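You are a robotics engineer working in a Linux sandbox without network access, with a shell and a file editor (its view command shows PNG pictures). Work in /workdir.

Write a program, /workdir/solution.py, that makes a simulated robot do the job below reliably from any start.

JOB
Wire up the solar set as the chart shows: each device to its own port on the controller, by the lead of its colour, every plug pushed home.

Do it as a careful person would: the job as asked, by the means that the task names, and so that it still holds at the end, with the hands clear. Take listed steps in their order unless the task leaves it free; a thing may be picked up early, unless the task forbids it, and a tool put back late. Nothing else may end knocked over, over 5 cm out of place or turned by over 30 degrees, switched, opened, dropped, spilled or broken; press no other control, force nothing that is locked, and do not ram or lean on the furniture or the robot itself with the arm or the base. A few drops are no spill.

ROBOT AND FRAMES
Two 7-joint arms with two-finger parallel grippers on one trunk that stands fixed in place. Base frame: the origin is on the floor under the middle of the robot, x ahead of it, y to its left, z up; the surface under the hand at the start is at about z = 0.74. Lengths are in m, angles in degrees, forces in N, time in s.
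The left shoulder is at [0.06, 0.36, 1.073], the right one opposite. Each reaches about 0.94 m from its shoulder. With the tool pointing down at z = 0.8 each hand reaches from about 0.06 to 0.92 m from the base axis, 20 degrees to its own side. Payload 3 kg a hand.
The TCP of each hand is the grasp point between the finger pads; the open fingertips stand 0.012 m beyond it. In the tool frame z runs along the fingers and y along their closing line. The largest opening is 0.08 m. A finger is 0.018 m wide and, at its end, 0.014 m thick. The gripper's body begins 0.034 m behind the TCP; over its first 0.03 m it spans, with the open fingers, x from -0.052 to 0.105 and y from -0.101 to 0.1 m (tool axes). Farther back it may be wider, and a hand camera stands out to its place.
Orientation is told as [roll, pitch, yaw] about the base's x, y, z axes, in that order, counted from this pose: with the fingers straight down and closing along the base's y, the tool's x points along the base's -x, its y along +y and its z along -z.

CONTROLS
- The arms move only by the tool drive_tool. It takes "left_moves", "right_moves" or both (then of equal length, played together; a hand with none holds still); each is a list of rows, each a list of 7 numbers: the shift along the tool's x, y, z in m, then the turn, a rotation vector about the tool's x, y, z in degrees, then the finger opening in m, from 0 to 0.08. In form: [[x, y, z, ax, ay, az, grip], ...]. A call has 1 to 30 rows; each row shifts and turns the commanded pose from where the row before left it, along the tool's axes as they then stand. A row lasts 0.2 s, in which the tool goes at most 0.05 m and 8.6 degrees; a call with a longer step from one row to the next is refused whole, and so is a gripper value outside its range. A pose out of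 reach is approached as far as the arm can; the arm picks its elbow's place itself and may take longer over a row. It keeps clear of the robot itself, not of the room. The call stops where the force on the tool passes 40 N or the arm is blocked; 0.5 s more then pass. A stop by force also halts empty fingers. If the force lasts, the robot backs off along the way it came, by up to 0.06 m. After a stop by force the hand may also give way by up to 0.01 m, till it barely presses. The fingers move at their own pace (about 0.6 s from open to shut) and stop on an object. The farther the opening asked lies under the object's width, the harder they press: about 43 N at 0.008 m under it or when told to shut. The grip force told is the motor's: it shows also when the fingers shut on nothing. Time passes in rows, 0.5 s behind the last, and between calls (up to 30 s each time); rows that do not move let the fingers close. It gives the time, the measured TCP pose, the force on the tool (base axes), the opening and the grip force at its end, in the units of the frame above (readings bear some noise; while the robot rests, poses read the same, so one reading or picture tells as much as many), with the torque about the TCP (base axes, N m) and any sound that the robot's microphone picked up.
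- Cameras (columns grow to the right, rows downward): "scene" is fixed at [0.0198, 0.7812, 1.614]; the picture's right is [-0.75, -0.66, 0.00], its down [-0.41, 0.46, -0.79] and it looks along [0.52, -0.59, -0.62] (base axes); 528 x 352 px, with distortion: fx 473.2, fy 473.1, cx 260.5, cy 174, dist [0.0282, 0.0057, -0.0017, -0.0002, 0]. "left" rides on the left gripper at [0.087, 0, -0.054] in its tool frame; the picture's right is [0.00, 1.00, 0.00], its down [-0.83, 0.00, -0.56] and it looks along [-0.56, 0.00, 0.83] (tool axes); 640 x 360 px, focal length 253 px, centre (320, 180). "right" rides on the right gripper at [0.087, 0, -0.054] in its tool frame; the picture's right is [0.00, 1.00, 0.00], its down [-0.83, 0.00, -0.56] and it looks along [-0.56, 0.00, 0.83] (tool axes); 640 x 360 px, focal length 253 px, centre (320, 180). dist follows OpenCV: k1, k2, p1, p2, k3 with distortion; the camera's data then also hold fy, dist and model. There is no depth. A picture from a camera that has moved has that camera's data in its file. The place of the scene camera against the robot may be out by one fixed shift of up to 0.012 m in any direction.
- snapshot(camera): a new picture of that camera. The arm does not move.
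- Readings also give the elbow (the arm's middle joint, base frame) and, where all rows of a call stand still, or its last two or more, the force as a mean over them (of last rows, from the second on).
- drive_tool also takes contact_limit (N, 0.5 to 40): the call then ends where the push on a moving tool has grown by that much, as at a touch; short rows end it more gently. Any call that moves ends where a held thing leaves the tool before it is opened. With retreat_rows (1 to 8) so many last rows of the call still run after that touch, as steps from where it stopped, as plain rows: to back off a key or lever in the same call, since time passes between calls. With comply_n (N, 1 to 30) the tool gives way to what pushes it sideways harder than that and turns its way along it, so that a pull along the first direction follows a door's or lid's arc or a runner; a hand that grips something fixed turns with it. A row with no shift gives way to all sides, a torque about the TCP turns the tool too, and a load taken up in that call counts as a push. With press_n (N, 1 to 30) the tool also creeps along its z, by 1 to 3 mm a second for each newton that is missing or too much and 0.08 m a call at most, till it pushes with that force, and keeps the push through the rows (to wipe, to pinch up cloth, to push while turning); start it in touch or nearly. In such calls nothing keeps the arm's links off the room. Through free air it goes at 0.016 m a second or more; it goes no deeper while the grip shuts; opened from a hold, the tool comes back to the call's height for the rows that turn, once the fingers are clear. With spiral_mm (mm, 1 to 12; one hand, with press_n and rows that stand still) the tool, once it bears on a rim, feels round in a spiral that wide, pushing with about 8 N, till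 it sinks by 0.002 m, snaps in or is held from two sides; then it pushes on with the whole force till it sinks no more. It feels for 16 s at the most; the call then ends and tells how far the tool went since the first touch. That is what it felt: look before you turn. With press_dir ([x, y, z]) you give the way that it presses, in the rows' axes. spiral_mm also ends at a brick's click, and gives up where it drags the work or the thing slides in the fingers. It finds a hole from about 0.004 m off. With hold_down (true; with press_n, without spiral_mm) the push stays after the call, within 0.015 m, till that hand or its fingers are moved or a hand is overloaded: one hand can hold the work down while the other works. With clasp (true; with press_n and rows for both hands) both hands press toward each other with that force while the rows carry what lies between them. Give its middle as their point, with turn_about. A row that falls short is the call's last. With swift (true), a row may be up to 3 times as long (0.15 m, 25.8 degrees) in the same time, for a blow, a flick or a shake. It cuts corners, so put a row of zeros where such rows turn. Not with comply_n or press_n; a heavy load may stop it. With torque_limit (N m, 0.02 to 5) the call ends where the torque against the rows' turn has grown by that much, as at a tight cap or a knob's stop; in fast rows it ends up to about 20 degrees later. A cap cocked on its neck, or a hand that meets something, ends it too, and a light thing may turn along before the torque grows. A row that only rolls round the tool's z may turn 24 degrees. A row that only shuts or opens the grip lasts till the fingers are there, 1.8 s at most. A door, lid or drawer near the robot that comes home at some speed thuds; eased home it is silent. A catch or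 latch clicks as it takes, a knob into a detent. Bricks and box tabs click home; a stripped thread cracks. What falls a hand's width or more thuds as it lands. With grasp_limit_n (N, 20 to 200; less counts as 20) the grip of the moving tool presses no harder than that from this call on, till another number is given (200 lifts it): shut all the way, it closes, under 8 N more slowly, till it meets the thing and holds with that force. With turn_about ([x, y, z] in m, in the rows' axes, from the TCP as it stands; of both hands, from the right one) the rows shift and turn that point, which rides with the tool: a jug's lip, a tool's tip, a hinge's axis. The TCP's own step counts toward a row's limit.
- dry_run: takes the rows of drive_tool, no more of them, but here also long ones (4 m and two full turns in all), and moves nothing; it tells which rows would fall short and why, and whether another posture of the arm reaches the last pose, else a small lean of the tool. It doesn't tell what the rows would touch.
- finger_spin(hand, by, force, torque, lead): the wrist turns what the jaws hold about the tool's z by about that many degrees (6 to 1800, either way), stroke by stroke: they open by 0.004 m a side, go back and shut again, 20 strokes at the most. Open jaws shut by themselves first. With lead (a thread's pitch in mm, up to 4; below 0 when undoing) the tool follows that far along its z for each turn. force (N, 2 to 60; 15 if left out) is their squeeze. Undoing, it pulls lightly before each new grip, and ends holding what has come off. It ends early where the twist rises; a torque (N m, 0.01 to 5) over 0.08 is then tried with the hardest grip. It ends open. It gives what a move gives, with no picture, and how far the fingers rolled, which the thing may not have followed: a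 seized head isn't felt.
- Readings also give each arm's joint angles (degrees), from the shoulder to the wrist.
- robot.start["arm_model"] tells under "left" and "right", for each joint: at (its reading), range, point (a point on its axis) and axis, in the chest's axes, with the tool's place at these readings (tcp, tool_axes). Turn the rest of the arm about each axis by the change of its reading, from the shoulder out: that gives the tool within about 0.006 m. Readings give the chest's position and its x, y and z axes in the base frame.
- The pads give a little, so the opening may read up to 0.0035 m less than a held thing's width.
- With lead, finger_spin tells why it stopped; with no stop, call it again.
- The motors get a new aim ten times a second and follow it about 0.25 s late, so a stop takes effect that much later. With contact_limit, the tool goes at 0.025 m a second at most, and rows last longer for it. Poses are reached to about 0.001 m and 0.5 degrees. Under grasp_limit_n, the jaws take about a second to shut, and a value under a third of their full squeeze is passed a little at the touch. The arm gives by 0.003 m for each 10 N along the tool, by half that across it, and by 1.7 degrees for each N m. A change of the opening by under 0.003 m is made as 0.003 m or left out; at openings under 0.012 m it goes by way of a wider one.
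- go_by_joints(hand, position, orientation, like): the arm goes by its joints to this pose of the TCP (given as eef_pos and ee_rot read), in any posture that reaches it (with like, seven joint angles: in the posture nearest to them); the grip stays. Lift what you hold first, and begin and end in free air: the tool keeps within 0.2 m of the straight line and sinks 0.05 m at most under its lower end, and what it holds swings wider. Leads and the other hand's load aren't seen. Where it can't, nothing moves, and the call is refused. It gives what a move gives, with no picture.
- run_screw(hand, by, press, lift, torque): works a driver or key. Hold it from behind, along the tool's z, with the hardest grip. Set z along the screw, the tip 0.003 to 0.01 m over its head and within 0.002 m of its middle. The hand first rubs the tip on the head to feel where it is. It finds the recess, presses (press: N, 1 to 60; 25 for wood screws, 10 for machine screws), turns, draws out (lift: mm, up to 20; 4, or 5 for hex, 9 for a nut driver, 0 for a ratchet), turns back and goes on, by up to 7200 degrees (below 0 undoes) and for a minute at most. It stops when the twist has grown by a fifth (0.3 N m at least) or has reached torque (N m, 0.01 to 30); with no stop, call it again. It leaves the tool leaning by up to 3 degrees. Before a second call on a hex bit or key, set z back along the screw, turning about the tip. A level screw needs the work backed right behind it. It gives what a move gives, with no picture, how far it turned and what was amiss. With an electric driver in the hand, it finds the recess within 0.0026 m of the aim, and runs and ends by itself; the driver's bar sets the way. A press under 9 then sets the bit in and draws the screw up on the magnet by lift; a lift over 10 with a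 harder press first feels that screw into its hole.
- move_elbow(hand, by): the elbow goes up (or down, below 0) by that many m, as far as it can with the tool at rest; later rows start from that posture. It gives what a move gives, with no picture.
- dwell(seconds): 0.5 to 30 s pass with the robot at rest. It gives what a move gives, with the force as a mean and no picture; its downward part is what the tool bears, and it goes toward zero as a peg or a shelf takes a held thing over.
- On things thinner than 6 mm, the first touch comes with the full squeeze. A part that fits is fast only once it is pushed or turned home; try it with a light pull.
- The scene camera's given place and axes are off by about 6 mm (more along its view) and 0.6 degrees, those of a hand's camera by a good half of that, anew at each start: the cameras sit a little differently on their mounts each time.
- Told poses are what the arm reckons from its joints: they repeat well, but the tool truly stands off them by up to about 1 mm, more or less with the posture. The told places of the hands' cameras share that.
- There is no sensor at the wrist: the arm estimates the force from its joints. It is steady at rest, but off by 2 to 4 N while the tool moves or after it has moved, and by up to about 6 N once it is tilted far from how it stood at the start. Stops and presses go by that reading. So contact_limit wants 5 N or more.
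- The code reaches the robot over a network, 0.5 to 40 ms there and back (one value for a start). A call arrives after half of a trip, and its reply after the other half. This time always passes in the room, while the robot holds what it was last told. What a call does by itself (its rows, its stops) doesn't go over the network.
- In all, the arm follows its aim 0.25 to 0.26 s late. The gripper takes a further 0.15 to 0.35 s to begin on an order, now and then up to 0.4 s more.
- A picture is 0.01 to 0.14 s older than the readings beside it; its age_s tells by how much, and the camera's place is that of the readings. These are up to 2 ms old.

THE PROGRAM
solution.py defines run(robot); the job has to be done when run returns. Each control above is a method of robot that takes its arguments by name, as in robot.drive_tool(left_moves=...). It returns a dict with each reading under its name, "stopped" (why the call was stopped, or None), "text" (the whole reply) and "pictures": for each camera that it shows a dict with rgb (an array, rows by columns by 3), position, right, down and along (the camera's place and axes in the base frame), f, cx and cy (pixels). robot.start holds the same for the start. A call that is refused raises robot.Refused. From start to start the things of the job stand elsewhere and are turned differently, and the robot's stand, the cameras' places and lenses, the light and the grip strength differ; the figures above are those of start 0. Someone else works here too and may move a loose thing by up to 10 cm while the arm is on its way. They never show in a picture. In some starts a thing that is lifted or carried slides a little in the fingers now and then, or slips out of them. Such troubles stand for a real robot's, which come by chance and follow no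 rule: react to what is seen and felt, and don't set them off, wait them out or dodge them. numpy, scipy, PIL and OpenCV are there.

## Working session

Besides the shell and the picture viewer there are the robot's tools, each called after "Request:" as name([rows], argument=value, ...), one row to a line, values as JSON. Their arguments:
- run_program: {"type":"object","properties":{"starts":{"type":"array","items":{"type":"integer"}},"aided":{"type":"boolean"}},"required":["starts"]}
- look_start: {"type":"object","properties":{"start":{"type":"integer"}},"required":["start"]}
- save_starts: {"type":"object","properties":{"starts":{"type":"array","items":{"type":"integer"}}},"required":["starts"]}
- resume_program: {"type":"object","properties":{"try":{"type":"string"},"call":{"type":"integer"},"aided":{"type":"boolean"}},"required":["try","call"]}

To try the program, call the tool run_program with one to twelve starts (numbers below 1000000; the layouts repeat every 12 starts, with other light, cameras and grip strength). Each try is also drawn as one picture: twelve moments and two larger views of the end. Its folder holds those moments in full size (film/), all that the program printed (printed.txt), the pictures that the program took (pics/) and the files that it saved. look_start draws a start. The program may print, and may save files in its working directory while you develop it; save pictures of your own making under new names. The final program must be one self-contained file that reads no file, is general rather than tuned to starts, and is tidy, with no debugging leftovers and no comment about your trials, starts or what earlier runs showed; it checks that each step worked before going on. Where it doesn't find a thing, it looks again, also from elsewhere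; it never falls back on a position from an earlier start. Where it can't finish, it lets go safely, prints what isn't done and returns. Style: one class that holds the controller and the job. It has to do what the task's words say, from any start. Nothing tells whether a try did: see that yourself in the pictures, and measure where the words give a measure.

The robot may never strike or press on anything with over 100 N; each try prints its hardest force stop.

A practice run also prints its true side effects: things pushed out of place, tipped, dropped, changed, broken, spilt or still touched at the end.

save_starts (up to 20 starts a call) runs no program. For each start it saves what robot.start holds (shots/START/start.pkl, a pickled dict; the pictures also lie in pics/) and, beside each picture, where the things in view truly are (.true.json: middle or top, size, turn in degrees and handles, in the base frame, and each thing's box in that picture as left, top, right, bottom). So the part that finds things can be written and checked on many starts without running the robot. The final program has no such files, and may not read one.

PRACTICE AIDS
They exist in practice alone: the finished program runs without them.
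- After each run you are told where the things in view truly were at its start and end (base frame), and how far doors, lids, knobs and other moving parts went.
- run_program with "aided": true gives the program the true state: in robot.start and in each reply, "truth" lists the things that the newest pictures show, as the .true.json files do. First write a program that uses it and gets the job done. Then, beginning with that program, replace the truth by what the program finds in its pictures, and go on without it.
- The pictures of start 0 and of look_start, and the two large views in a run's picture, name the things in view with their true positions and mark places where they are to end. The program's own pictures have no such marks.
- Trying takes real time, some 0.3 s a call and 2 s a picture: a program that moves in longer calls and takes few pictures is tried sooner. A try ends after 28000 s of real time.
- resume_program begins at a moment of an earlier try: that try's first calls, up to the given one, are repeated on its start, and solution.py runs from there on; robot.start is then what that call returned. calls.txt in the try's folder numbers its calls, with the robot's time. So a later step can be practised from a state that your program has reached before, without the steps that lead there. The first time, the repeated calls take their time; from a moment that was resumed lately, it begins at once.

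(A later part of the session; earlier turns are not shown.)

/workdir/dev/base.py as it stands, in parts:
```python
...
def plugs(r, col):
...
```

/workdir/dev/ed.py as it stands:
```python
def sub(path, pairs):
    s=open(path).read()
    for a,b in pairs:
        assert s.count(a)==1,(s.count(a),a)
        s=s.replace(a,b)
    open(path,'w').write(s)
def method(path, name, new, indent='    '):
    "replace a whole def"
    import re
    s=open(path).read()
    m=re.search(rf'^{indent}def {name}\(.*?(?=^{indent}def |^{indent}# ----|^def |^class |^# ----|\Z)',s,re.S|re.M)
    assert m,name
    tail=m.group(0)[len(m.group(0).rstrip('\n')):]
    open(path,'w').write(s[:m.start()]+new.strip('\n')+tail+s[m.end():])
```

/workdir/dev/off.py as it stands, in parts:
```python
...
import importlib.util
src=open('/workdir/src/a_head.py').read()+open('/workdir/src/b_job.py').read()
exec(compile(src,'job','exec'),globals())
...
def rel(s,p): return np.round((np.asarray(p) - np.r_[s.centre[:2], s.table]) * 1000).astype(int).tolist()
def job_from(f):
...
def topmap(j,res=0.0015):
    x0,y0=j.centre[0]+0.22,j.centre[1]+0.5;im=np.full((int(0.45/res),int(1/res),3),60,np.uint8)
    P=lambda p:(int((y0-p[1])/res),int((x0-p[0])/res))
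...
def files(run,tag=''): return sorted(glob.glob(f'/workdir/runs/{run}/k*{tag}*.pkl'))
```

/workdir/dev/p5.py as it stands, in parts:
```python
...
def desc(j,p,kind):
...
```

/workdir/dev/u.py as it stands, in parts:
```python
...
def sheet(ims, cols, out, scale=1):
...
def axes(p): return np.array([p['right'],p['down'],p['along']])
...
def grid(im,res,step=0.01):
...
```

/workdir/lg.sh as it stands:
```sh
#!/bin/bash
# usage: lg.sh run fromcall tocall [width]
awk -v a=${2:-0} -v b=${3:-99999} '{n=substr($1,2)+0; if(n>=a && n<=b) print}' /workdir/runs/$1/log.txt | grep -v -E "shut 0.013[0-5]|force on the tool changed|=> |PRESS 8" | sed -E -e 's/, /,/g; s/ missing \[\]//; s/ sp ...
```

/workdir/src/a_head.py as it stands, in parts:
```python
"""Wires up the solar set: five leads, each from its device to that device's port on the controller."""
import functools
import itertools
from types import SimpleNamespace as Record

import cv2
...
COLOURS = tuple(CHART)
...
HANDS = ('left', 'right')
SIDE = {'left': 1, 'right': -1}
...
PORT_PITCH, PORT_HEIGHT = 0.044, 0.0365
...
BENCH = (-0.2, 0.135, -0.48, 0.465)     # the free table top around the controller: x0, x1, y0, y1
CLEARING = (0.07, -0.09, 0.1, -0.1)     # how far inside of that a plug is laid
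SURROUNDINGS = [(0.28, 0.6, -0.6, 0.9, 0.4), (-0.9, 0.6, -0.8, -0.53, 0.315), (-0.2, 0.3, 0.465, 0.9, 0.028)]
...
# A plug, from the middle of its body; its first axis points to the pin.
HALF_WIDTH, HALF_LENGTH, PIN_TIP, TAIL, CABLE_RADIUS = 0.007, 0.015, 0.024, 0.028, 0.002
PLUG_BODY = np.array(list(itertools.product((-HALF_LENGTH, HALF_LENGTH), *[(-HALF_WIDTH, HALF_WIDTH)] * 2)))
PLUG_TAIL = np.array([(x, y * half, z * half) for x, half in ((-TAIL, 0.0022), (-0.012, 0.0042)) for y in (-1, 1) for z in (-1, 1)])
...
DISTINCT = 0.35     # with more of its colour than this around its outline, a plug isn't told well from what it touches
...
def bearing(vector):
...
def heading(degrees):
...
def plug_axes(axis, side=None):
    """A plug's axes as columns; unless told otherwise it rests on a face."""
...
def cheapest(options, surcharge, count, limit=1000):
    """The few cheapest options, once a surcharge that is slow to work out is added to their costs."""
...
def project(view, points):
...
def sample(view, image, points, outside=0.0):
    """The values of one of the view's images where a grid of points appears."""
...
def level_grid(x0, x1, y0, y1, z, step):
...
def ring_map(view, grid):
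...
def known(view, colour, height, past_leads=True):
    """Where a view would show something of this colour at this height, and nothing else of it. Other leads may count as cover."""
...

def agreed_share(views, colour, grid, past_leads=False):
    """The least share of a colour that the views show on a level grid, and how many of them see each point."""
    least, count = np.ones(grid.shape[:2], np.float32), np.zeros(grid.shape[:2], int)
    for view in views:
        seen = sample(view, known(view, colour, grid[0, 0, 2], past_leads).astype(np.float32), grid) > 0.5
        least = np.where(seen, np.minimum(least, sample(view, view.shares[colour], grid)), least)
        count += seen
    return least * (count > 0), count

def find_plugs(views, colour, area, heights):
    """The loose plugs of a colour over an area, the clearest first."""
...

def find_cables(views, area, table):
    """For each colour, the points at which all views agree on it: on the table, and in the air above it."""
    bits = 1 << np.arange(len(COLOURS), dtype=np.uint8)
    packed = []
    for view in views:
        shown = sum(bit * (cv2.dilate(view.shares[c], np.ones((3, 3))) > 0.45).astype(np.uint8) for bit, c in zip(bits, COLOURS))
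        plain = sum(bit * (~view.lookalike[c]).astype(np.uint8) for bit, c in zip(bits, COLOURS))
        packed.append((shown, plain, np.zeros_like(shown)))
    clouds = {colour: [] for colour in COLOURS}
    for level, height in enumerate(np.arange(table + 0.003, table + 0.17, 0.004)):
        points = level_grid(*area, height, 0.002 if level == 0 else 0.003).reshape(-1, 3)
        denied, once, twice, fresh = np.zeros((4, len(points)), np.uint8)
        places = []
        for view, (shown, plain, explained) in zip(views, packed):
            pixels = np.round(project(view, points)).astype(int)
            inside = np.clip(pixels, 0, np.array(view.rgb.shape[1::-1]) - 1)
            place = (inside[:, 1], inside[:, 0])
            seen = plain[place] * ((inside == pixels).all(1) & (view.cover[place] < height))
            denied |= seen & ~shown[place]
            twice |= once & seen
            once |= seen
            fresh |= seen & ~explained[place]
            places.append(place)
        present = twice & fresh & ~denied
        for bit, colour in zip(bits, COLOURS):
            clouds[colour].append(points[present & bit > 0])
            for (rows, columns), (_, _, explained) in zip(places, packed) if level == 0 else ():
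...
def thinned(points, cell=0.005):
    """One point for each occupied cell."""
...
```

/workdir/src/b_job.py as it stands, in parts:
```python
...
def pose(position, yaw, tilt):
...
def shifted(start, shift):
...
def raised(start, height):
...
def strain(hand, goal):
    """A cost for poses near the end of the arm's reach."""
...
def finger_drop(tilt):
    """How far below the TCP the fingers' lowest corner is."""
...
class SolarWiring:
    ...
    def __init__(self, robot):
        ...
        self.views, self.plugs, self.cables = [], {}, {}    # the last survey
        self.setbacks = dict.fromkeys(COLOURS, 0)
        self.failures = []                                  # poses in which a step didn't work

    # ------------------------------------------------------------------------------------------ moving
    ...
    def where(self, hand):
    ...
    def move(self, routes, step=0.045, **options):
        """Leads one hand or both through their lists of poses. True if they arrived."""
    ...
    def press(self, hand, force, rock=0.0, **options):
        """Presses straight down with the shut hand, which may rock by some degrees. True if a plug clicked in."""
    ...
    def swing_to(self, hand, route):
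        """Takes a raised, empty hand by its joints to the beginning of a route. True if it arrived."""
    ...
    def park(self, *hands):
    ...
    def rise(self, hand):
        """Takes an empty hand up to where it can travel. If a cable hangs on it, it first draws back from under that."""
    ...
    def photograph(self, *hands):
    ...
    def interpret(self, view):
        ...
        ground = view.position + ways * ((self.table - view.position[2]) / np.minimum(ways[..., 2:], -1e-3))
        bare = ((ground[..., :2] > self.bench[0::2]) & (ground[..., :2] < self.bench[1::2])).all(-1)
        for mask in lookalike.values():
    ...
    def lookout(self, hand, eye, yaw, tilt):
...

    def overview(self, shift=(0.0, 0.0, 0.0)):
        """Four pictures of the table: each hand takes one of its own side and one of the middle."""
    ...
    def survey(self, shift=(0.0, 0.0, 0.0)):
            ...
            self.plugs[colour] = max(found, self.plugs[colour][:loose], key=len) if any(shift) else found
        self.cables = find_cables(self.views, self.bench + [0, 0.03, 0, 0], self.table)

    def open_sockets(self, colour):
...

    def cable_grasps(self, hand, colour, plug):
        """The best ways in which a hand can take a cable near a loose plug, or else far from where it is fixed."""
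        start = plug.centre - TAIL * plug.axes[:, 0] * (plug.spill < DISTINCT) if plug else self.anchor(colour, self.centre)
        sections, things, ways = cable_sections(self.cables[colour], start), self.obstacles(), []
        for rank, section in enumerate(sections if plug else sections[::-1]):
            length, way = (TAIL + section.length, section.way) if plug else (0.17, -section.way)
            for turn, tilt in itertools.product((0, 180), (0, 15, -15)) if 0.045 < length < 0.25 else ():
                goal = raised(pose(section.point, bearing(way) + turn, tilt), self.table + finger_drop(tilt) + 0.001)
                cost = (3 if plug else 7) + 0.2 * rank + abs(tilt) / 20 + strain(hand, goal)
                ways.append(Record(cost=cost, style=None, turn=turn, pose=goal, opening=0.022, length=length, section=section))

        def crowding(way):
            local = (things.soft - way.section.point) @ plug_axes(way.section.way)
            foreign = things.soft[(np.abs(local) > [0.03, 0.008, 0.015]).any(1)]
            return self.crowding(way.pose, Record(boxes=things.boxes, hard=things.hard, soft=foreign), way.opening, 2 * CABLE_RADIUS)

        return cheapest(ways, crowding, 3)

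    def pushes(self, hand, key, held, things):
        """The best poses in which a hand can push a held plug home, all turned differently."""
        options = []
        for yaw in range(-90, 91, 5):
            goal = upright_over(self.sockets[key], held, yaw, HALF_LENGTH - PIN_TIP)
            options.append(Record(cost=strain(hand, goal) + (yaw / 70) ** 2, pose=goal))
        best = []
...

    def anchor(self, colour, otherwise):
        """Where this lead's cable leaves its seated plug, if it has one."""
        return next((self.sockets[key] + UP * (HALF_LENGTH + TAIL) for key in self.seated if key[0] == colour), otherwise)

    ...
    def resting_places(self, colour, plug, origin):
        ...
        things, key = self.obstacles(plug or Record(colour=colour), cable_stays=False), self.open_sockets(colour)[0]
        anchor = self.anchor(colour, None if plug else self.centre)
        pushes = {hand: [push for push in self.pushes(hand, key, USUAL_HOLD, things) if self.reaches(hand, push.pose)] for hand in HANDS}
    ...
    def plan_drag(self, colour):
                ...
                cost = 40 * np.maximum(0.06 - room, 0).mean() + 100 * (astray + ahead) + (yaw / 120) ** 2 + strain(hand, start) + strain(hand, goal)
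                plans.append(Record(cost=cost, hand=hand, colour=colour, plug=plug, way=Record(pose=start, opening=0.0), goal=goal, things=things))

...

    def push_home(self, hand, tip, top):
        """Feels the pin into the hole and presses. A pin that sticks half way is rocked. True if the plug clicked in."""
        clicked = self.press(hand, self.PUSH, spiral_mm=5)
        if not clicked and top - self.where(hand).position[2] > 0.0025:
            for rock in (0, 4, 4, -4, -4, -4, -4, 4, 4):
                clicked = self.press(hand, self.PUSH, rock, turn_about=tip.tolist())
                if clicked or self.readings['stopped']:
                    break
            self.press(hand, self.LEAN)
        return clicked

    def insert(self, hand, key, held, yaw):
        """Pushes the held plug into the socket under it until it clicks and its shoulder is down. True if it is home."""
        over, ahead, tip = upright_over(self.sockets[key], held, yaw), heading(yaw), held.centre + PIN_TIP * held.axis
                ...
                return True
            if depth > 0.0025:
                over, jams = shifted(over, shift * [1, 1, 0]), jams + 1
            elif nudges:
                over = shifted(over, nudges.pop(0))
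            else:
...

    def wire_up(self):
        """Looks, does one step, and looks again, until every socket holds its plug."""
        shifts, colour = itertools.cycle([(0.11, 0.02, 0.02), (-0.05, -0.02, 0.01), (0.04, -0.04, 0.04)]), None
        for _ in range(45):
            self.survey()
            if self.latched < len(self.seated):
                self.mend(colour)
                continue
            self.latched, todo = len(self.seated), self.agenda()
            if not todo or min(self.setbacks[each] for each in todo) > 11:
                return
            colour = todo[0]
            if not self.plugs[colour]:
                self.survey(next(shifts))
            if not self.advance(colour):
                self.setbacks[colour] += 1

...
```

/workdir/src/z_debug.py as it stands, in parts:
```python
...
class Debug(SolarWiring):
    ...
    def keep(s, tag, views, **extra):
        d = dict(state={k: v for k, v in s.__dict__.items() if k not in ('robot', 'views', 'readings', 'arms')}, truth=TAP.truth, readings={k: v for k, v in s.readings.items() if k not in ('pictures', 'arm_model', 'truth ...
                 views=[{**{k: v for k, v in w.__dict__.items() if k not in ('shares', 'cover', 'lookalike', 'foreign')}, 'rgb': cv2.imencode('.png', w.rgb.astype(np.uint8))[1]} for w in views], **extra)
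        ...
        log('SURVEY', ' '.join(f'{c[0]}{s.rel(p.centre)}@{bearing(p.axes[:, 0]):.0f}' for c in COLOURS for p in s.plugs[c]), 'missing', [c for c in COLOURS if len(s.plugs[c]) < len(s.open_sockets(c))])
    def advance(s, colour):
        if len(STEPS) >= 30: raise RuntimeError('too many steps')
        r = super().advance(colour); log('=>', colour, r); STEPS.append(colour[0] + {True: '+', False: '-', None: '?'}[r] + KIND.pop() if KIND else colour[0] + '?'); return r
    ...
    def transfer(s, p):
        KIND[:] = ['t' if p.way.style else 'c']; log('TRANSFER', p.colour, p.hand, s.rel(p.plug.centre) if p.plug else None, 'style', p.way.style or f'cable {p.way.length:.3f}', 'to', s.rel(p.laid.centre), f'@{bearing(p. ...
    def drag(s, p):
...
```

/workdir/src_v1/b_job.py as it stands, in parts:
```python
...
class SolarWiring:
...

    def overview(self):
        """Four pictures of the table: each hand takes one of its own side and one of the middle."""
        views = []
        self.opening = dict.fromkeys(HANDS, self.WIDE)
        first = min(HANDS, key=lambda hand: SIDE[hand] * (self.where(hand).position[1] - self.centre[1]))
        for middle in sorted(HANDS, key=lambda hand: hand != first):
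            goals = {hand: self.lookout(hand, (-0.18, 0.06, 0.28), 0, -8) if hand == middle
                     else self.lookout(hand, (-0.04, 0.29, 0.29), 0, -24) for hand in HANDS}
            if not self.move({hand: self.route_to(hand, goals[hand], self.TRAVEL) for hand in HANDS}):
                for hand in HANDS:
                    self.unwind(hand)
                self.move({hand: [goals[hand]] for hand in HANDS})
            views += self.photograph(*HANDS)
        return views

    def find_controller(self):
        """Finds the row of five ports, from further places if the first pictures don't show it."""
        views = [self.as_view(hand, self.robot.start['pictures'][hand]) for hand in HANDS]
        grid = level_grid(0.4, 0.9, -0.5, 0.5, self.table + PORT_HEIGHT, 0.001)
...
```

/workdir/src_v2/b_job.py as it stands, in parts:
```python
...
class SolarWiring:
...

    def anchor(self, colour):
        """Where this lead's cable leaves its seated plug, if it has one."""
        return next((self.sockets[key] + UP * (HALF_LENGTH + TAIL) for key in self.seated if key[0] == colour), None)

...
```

View /workdir/v/a.png

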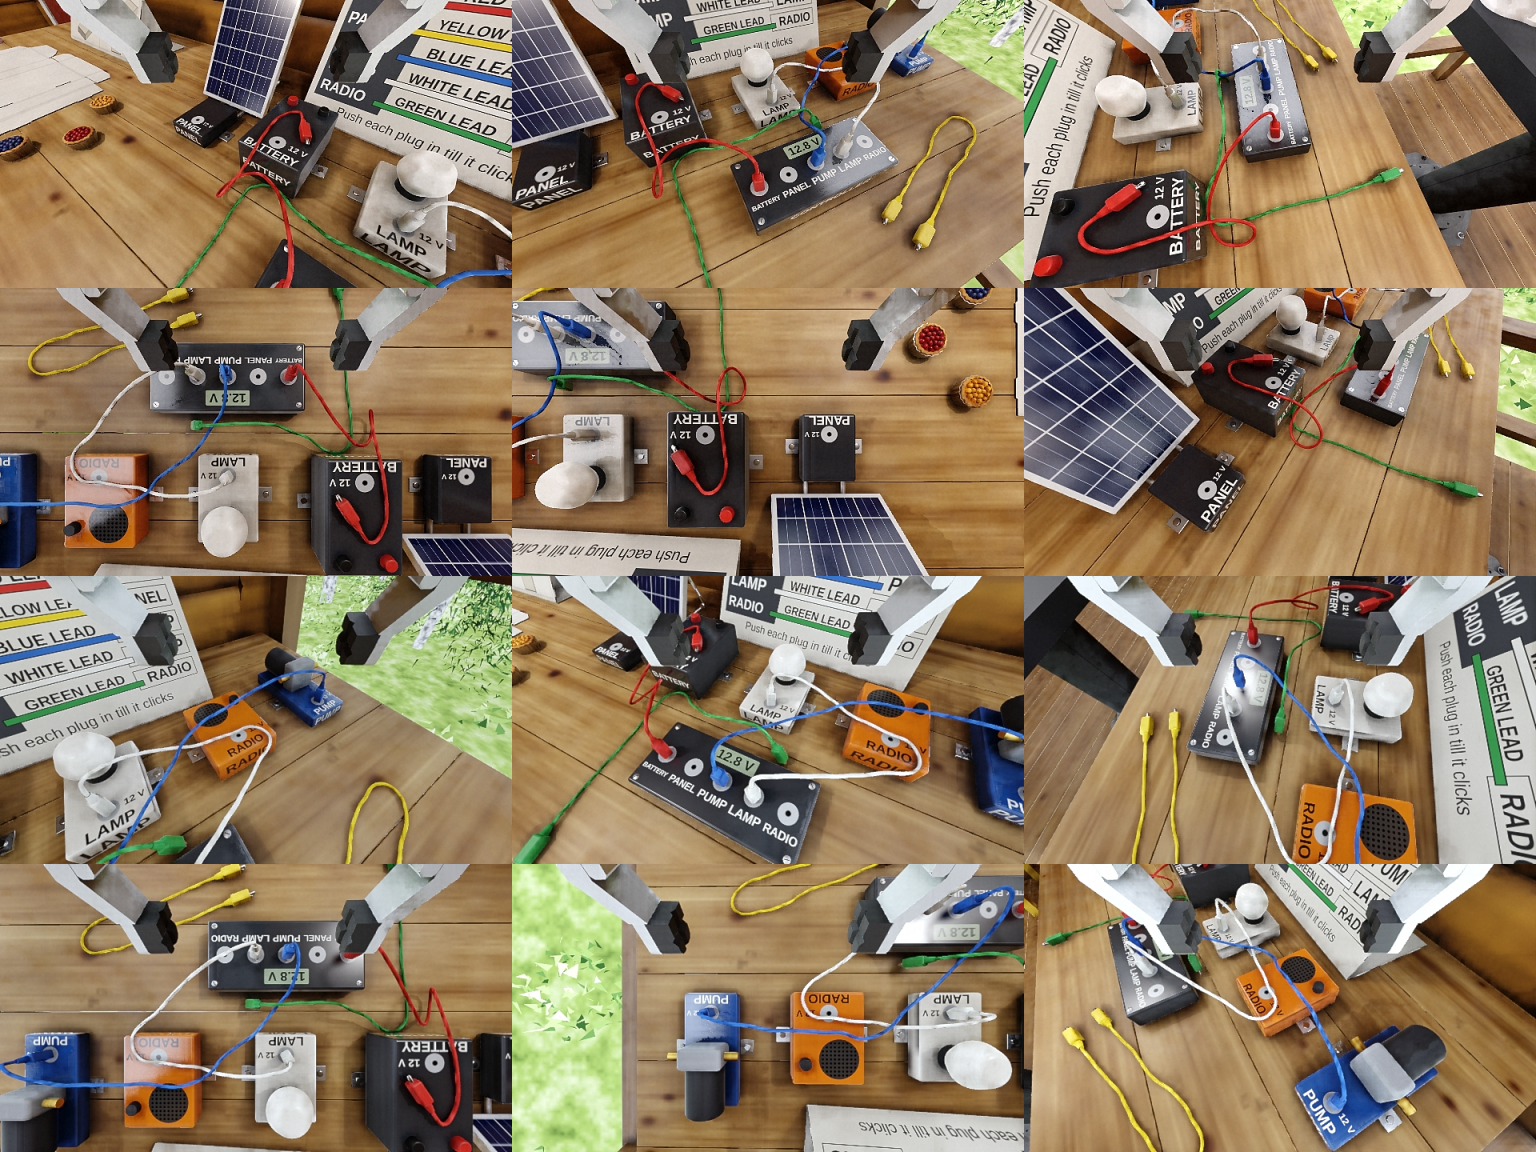

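```bash
cd /workdir && python3 - <<'E'
import sys;sys.path.insert(0,'/workdir/dev')
from ed import *
A='/workdir/src/a_head.py';B='/workdir/src/b_job.py'
method(A,'agreed_share','''
def agreed_share(views, colour, grid, past_leads=False):
    """The share of a colour that nearly all views show on a level grid, and how many of them see each point."""
    seen = np.array([sample(view, known(view, colour, grid[0, 0, 2], past_leads).astype(np.float32), grid) > 0.5 for view in views])
    shares = np.sort(np.where(seen, [sample(view, view.shares[colour], grid) for view in views], 1.0), 0)
    count = seen.sum(0)
    return np.take_along_axis(shares, count[None] // 5, 0)[0] * (count > 0), count
''','')
method(A,'find_cables','''
def find_cables(views, area, table):
    """For each colour, the points on which nearly all views agree: on the table, and in the air above it."""
    ballots = []        # for each pixel and colour: shown, shown and not explained by a cable on the table, not shown
    for view in views:
        shown = np.dstack([cv2.dilate(view.shares[colour], np.ones((3, 3))) > 0.45 for colour in COLOURS])
        plain = shown & ~np.dstack([view.lookalike[colour] for colour in COLOURS])
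        ballots.append(np.stack([plain, plain, ~shown], 2).astype(np.uint8))
    clouds = {colour: [] for colour in COLOURS}
    for level, height in enumerate(np.arange(table + 0.003, table + 0.19, 0.004)):
        points = level_grid(*area, height, 0.002 if level == 0 else 0.003).reshape(-1, 3)
        votes, places = np.zeros((len(points), 3, len(COLOURS)), np.uint8), []
        for view, ballot in zip(views, ballots):
            pixels = np.round(project(view, points)).astype(int)
            inside = np.clip(pixels, 0, np.array(view.rgb.shape[1::-1]) - 1)
            places.append((inside[:, 1], inside[:, 0]))
            votes += ballot[places[-1]] * ((inside == pixels).all(1) & (view.cover[places[-1]] < height))[:, None, None]
        ayes, fresh, noes = votes.transpose(1, 2, 0)
        for k, present in enumerate((ayes >= 2 + (len(views) > 8)) & (fresh > 0) & (noes <= ayes // 4)):
            clouds[COLOURS[k]].append(points[present])
            for (rows, columns), ballot in zip(places, ballots) if level == 0 else ():
                explained = np.zeros(ballot.shape[:2], np.uint8)
                explained[rows[present], columns[present]] = 1
                ballot[cv2.dilate(explained, np.ones((5, 5))) > 0, 1, k] = 0
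    return {colour: thinned(np.vstack(points)) for colour, points in clouds.items()}
''','')
method(A,'cable_sections','''
def lengths_along(points, start):
    """How far each point of a cable is from start, along the cable; infinite where it doesn't join up."""
    points = np.vstack([start, points])
    gaps = cdist(points, points)
    costs, before = shortest_path(gaps * (1 + (gaps / 0.02) ** 4), directed=False, indices=0, return_predecessors=True)
    lengths = np.zeros(len(points))
    for k in np.argsort(costs)[1:]:
        lengths[k] = lengths[before[k]] + (gaps[k, before[k]] if gaps[k, before[k]] < 0.06 else np.inf)
    return lengths[1:]


def cable_sections(points, lengths):
    """Clear, fairly level stretches among a cable's points, each with the way in which the lengths fall."""
    sections, joined = [], np.isfinite(lengths)
    for k in np.flatnonzero(joined)[np.argsort(lengths[joined])]:
        near = joined & (np.linalg.norm(points - points[k], axis=1) < 0.016)
        if near.sum() > 4 and all(np.linalg.norm(points[k] - other.point) > 0.01 for other in sections):
            middle = points[near].mean(0)
            _, spread, ways = np.linalg.svd(points[near] - middle)
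            way = ways[0] * np.sign((points[near] - middle) @ ways[0] @ -lengths[near] or 1.0)
            if spread[0] > 2 * spread[1] and abs(way[2]) < 0.6:
                sections.append(Record(index=k, point=middle, way=heading(bearing(way))))
    return sections
''','')
sub(A,[("CLEARING = ","BEHIND = (0.0, 0.125, 0.0, 0.0)         # how much farther it goes on among the devices\nCLEARING = ")])
sub(B,[("bare = ((ground[..., :2] > self.bench[0::2]) & (ground[..., :2] < self.bench[1::2])).all(-1)","bare = ((ground[..., :2] > self.bench[0::2]) & (ground[..., :2] < (self.bench + BEHIND)[1::2])).all(-1)")])
E
cd dev; cat > t2.py <<'E'
from off import *
ims=[]
for r in sys.argv[1:]:
    j,d=job_from(files(r,'tour')[0]);V=j.views
    print([(t['name'][0],rel(j,t['centre']),t['tilt']) for t in d['truth'] if 'plug' in t['name'] and t['tilt']>10])
    for W in (V[:4],V[:16]):
        t=time.time();j.cables=find_cables(W,j.bench+BEHIND,j.table);print(len(W),time.time()-t,{c:len(p) for c,p in j.cables.items()})
        t=time.time();H=j.table+HALF_WIDTH+np.arange(0,0.09,0.009)
        for c in COLOURS:
            k=len(j.open_sockets(c))
            j.plugs[c]=find_plugs(W,c,j.bench+BEHIND,H) if k else []
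            if k: print('  ',c,k,[(rel(j,p.centre),round(bearing(p.axes[:,0])),round(p.axes[2,0],2),f'{p.fill:.2f} {p.spill:.2f} {p.views}') for p in j.plugs[c]])
        print(time.time()-t)
        im,P=topmap(j,0.0013)
        for c in COLOURS:
            if len(j.open_sockets(c))<2:
                L=lengths_along(j.cables[c],j.anchor(c,None));print('  len',c,L[np.isfinite(L)].max(initial=0).round(3),end='')
                if j.open_sockets(c):
                    for s in cable_sections(j.cables[c],L): cv2.circle(im,P(s.point),4,(255,0,255),1)
        print();ims.append(im)
sheet(ims,2,'a')
E
sed -i 's/x0,y0=j.centre\[0\]+0.22,/x0,y0=j.centre[0]+0.27,/; s/int(0.45\/res)/int(0.49\/res)/' off.py; python3 t2.py 019_start32 020_start26
```

```text
[('r', [179, 157, 79], 88), ('y', [-138, -82, 8], 90), ('y', [-97, -67, 8], 90), ('g', [-156, 173, 8], 90), ('g', [70, -46, 24], 26)]
4 1.3040046691894531 {'red': 641, 'yellow': 441, 'blue': 728, 'white': 262, 'green': 596}
   red 1 []
   yellow 2 [([-138, -85, 7], 110, np.float64(0.0), '0.99 0.00 3'), ([-97, -69, 7], 111, np.float64(0.0), '0.97 0.00 4')]
   green 2 [([-157, 171, 7], -171, np.float64(0.0), '0.96 0.00 3'), ([80, -71, 7], 131, np.float64(0.0), '0.79 0.04 1'), ([65, -47, 24], 9, np.float64(0.3), '0.72 0.17 2')]
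4.077287912368774
  len red 0.28  len blue 0.403  len white 0.106
16 5.316269636154175 {'red': 516, 'yellow': 468, 'blue': 407, 'white': 321, 'green': 479}
   red 1 [([180, 155, 77], -148, np.float64(-0.05), '0.97 0.03 4')]
   yellow 2 [([-97, -69, 7], 111, np.float64(0.0), '0.90 0.00 11'), ([-139, -85, 7], 110, np.float64(0.0), '0.88 0.00 10')]
   green 2 [([-157, 171, 7], -171, np.float64(0.0), '0.94 0.00 7'), ([69, -49, 25], -97, np.float64(-0.86), '0.90 0.03 12')]
17.091180086135864
  len red 0.32  len blue 0.429  len white 0.238
[('r', [-7, 135, 7], 90), ('y', [-158, -164, 7], 90), ('y', [-118, -147, 7], 90)]
4 1.004042625427246 {'red': 788, 'yellow': 393, 'blue': 1022, 'white': 406, 'green': 936}
   red 1 [([-8, 134, 7], 159, np.float64(-0.0), '0.96 0.00 2')]
   yellow 2 [([-119, -147, 7], 113, np.float64(0.0), '0.99 0.01 3'), ([-159, -164, 7], 114, np.float64(0.0), '0.98 0.00 3')]
2.9969675540924072
  len red 0.298  len blue 0.386  len white 0.283  len green 0.423
16 4.221043348312378 {'red': 577, 'yellow': 461, 'blue': 435, 'white': 385, 'green': 423}
   red 1 [([-9, 135, 7], 158, np.float64(-0.0), '0.98 0.01 8')]
   yellow 2 [([-119, -147, 7], 114, np.float64(0.0), '0.89 0.01 9'), ([-160, -164, 7], 116, np.float64(0.0), '0.87 0.00 7')]
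8.181629657745361
  len red 0.56  len blue 0.488  len white 0.413  len green 0.321
```

View /workdir/v/a.png

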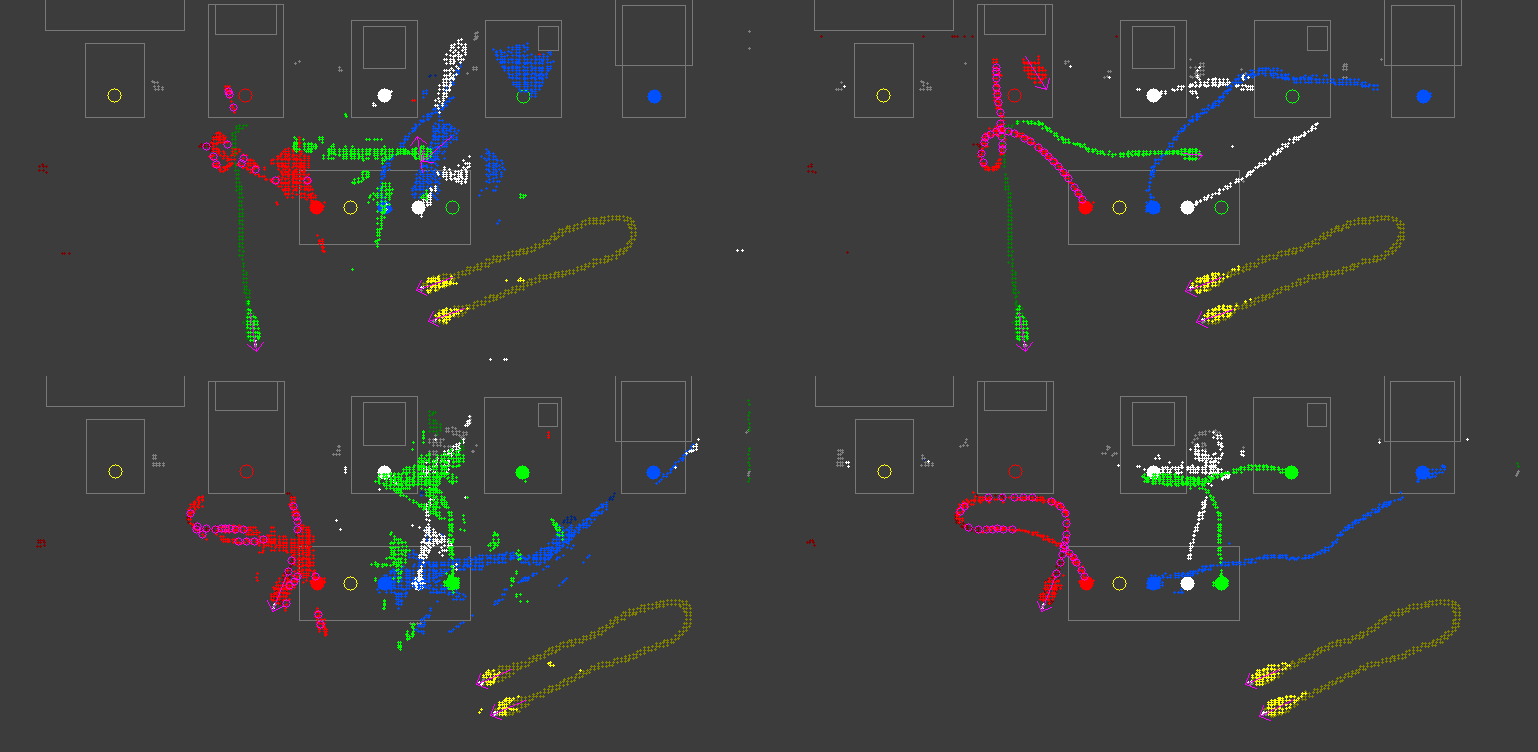

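```bash
cd /workdir && python3 - <<'E'
import sys;sys.path.insert(0,'/workdir/dev')
from ed import *
A='/workdir/src/a_head.py';B='/workdir/src/b_job.py';Z='/workdir/src/z_debug.py'
sub(A,[("HALF_WIDTH, HALF_LENGTH, PIN_TIP, TAIL, CABLE_RADIUS = 0.007, 0.015, 0.024, 0.028, 0.002\n","HALF_WIDTH, HALF_LENGTH, PIN_TIP, TAIL = 0.007, 0.015, 0.024, 0.028\nCABLE_RADIUS, CABLE_LENGTH = 0.002, 0.55\n"),
("import functools\nimport itertools\n","import functools\nimport itertools\nfrom collections import Counter\n")])
method(B,'overview','''
    def overview(self):
        """Four pictures of the table: each hand takes one of its own side and one of the middle."""
        inner, outer = sorted(HANDS, key=lambda hand: SIDE[hand] * (self.where(hand).position[1] - self.centre[1]))
        routes = {hand: [self.lookout(hand, (-0.18, 0.06, 0.28), 0, -8), self.lookout(hand, (-0.04, 0.29, 0.29), 0, -24)] for hand in HANDS}
        routes[outer].reverse()
        for hand in (inner, outer):
            self.rise(hand)
            if not self.swing_to(hand, routes[hand]):
                self.park(hand)
                self.swing_to(hand, routes[hand])
        self.opening = dict.fromkeys(HANDS, self.WIDE)
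        views = []
        for stop in range(2):
            self.move({hand: [routes[hand][stop]] for hand in HANDS})
            views += self.photograph(*HANDS)
        return views
''')
method(B,'survey','''
    def survey(self):
        """A quick look at the open table. It also notes any socket that has lost its plug."""
        views = self.overview()
        for key in list(self.seated):
            x, y, z = self.sockets[key]
            grid = level_grid(x - 0.02, x + 0.02, y - 0.02, y + 0.02, z, 0.001)
            if max(ring_map(view, grid)[17:24, 17:24].max() for view in views) > 0.95:
                del self.seated[key]
        self.views = [self.interpret(view) for view in views]
        self.find_leads(self.bench, np.array([0.0, 0.012, 0.024, PORT_HEIGHT]))

    def inspect(self, spread):
        """Adds a tour to the survey. That shows cables in the air, and plugs on and among the devices."""
        self.views += [self.interpret(view) for view in self.tour(self.TRAVEL, spread)]
        self.find_leads(self.bench + BEHIND, np.arange(0.0, 0.09, 0.009))

    def find_leads(self, area, heights):
        for colour in COLOURS:
            loose = len(self.open_sockets(colour))
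            self.plugs[colour] = find_plugs(self.views, colour, area, self.table + HALF_WIDTH + heights)[:loose] if loose else []
        self.cables = find_cables(self.views, area + [0, 0.03, 0, 0], self.table)
''')
method(B,'cable_grasps','''
    def cable_grasps(self, hand, colour, plug):
        """The best ways in which a hand can take a cable near a loose plug, or else far from the seated one."""
        points, anchor, things, ways = self.cables[colour], self.anchor(colour), self.obstacles(), []
        slack = np.full(len(points), np.inf) if anchor is None else lengths_along(points, anchor)
        if plug:
            lengths = lengths_along(points, plug.centre - TAIL * plug.axes[:, 0] * (plug.spill < DISTINCT))
        else:
            lengths = min(slack[slack < np.inf].max(initial=0.0) + 0.08, CABLE_LENGTH) - slack
        for section in cable_sections(points, lengths):
            length = TAIL + lengths[section.index]
            cost = (2.2 if plug else 5.0) + 18 * length + 50 * max(0.33 - slack[section.index], 0)
            for turn, tilt in itertools.product((0, 180), (0, 15, -15)) if 0.045 < length < 0.25 else ():
                goal = raised(pose(section.point, bearing(section.way) + turn, tilt), self.table + finger_drop(tilt) + 0.001)
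                ways.append(Record(cost=cost + abs(tilt) / 20 + strain(hand, goal), style=None, turn=turn, pose=goal, opening=0.022,
                                   length=length, section=section))

        def crowding(way):
            local = (things.soft - way.section.point) @ plug_axes(way.section.way)
            foreign = things.soft[(np.abs(local) > [0.03, 0.008, 0.015]).any(1)]
            return self.crowding(way.pose, Record(boxes=things.boxes, hard=things.hard, soft=foreign), way.opening, 2 * CABLE_RADIUS)

        return cheapest(ways, crowding, 3)
''')
sub(B,[("def anchor(self, colour, otherwise):","def anchor(self, colour):"),("if key[0] == colour), otherwise)","if key[0] == colour), None)"),
("anchor = self.anchor(colour, None if plug else self.centre)","anchor = self.anchor(colour)"),
("        self.setbacks = dict.fromkeys(COLOURS, 0)\n","        self.setbacks = dict.fromkeys(COLOURS, 0)\n        self.habits = {colour: Counter() for colour in COLOURS}     # costs for the kinds of step that haven't led on\n"),
("Record(pose=start, opening=0.0), goal=goal, things=things)","Record(pose=start, opening=0.0, style=None),\n                                    goal=goal, things=things)"),
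])
method(B,'push_home','''
    def push_home(self, hand, tip, top):
        """Feels the pin into the hole and presses. A pin that sticks half way is rocked. True if the plug clicked in."""
        clicked, rocked = self.press(hand, self.PUSH, spiral_mm=5), False
        for rock in (0, 4, 4, -4, -4, -4, -4, 4, 4):
            stuck = self.holds_plug(hand) and 0.0025 < top - self.where(hand).position[2] < 0.012
            if clicked or not stuck or (rocked and self.readings['stopped']):
                break
            clicked, rocked = self.press(hand, self.PUSH, rock, turn_about=tip.tolist()), True
        if rocked:
            self.press(hand, self.LEAN)
        return clicked
''')
sub(B,[("""            if depth > 0.0025:
                over, jams = shifted(over, shift * [1, 1, 0]), jams + 1
            elif nudges:
""","""            if depth > 0.012 or not self.holds_plug(hand):
                break
            if depth > 0.0025:
                over, jams = shifted(over, shift * [1, 1, 0]), jams + 1
            elif nudges:
""")])
method(B,'advance','''
    def next_step(self, colour):
        """The plan for the next thing that this lead needs: the most direct one, unless that is awkward or hasn't led on."""
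        best = None
        for planner, action, detour in ((self.plan_connection, self.connect, 0), (self.plan_transfer, self.transfer, 4),
                                        (self.plan_drag, self.drag, 9)):
            detour += self.habits[colour][action]
            plan = planner(colour) if not best or best.cost > detour + 5 else None
            if plan and (not best or plan.cost + detour < best.cost):
                best, plan.cost, plan.action = plan, plan.cost + detour, action
        return best

    def advance(self, colour):
        """Does the next step for a lead, after a closer look unless the step is a plain one. True if it worked."""
        habits = self.habits[colour]
        plan = self.next_step(colour) if max(habits.values(), default=0) < 3 and self.plugs[colour] else None
        if not (plan and plan.way.style and plan.cost < 11.5):
            self.inspect((0.0, 0.04, -0.04)[self.setbacks[colour] % 3])
            plan = self.next_step(colour)
        if not plan:
            return False
        worked = plan.action(plan)
        if self.where(plan.hand).position[2] < self.table + self.CARRY or self.opening[plan.hand] == 0:
            self.withdraw(plan.hand)
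        habits[plan.action] += 1 if worked else 3
        if worked:
            for action in list(habits) if plan.action == self.connect else [self.connect]:
                habits[action] = 0
        return worked
''')
method(B,'wire_up','''
    def wire_up(self):
        """Looks, does one step, and looks again, until every socket holds its plug."""
        colour = None
        for _ in range(45):
            self.survey()
            if self.latched < len(self.seated):
                self.mend(colour)
                continue
            self.latched, todo = len(self.seated), self.agenda()
            if not todo or min(self.setbacks[each] for each in todo) > 11:
                return
            colour = todo[0]
            if not self.advance(colour):
                self.setbacks[colour] += 1
''')
sub(Z,[("if k not in ('robot', 'views', 'readings', 'arms')}","if k not in ('robot', 'views', 'readings', 'arms', 'habits')}"),
("""    def advance(s, colour):""","""    def inspect(s, *a):
        super().inspect(*a); s.keep('tour', s.views); STEPS.append('T')
        log('TOUR', ' '.join(f'{c[0]}{s.rel(p.centre)}@{bearing(p.axes[:, 0]):.0f}' + (f'/{p.axes[2, 0]:.1f}' if abs(p.axes[2, 0]) > 0.2 else '') for c in COLOURS for p in s.plugs[c]), 'missing', [c for c in COLOURS if len(s.plugs[c]) < len(s.open_sockets(c))])
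    def advance(s, colour):"""),
("if len(STEPS) >= 30:","if len([x for x in STEPS if x != 'T']) >= 32:"),
("f'cable {p.way.length:.3f}'","f'cable {p.way.length:.3f} at {s.rel(p.way.pose.position)}'")])
E
./mk.sh; cd dev; cat > p6.py <<'E'
from p5 import *
def one(a):
    r,k,c=a.split(':');j,d=job_from(sorted(glob.glob(f'/workdir/runs/{r}/k{int(k):04d}*'))[0]);V=j.views;j.views=V[:4];j.tour=lambda *a:V[4:16];t=time.time();j.inspect(0);out=[f'{a} {time.time()-t:.0f}s']
    c=[x for x in COLOURS if x[0]==c][0]
    for drop in (0,1):
      for kind,f in (('connect',j.plan_connection),('transfer',j.plan_transfer),('drag',j.plan_drag)):
        t=time.time();p=f(c)
        if p or not drop: out.append(f'   {desc(j,p,kind)} ({time.time()-t:.1f}s)')
      out.append('   cable '+str([(rel(j,w.pose.position),round(float(w.length),3),round(float(w.cost),1)) for p in j.plugs[c] for w in j.cable_grasps('left',c,p)]))
      j.plugs[c]=[]
    return '\n'.join(out)
if __name__=='__main__':
    with Pool(2) as p: print('\n'.join(p.map(one,sys.argv[1:],1)))
E
export OMP_NUM_THREADS=1 OPENBLAS_NUM_THREADS=1; python3 p6.py 019_start32:61:r 019_start32:61:g 020_start26:61:r | sed 's/np.float64//'; cd ..; ./lg.sh 018_start34 400 470 | grep -A4 -E "DRAG|TRANSFER"
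```

```text
1437 solution.py
019_start32:61:r 19s
   connect none (0.0s)
   transfer right [180, 155, 77] cost 13.5 (-20, 180, -0.011, 0.0055) -> [-105, 345, 7]@137 left g6.0 (14.9s)
   drag none (0.0s)
   cable [([78, 197, 60], 0.188, 14.9), ([78, 197, 60], 0.188, 14.9), ([78, 197, 60], 0.188, 15.0)]
   transfer left None cost 23.5 ([68, 198, 54], (0.228)) -> [-80, 345, 7]@82 left g18.2 (3.6s)
   cable []
019_start32:61:g 21s
   connect right [-157, 171, 7] cost 3.0 (-45, 0, 0.007, 0.003) y9>10 (1.0s)
   transfer left [-157, 171, 7] cost 6.2 (-20, 0, 0.004, 0.003) -> [-130, 220, 7]@164 right g0.0 (7.9s)
   drag left [-157, 171, 7] cost 0.3 [-157, 171, 26] y0 -> [-96, 206, 26] (0.9s)
   cable [([-107, 180, 13], 0.052, 3.1), ([-107, 180, 13], 0.052, 3.1), ([-98, 181, 13], 0.062, 3.3)]
   cable []
020_start26:61:r 15s
   connect none (0.1s)
   transfer right [-9, 135, 7] cost 15.6 ([93, 115, 19], (0.108)) -> [-80, 345, 7]@107 left g8.1 (9.7s)
   drag left [-9, 135, 7] cost 3.7 [-12, 140, 26] y-30 -> [-47, 201, 26] (1.7s)
   cable [([93, 115, 19], 0.108, 8.1), ([78, 113, 13], 0.094, 8.7), ([78, 113, 15], 0.094, 9.3)]
   transfer right None cost 19.2 ([93, 115, 19], (0.142)) -> [-80, 345, 7]@107 left g11.5 (6.3s)
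   cable []
406 DRAG red left [-150,448,7] from [-147,443,26] 90 to [-112,383,26] cost 4.3
411 shut 0.0016 0.5
428 SURVEY r[-28,237,7]@-103 y[-106,-203,7]@73 y[-65,-215,7]@75 missing ['red']
428 CONNECT ('red','port') left [-28,237,7] style (-45,0,0.01,0.003) 0.03 gcost 3.2 cost 4.8 yaw 77->0
440 held True [10.5,0.0,10.7] fill 1.00
--
463 TRANSFER red left [46,258,7] style (-20,180,-0.011,0.003) to [-5,345,7] @91 gcost 4.8 cost 7.6
```

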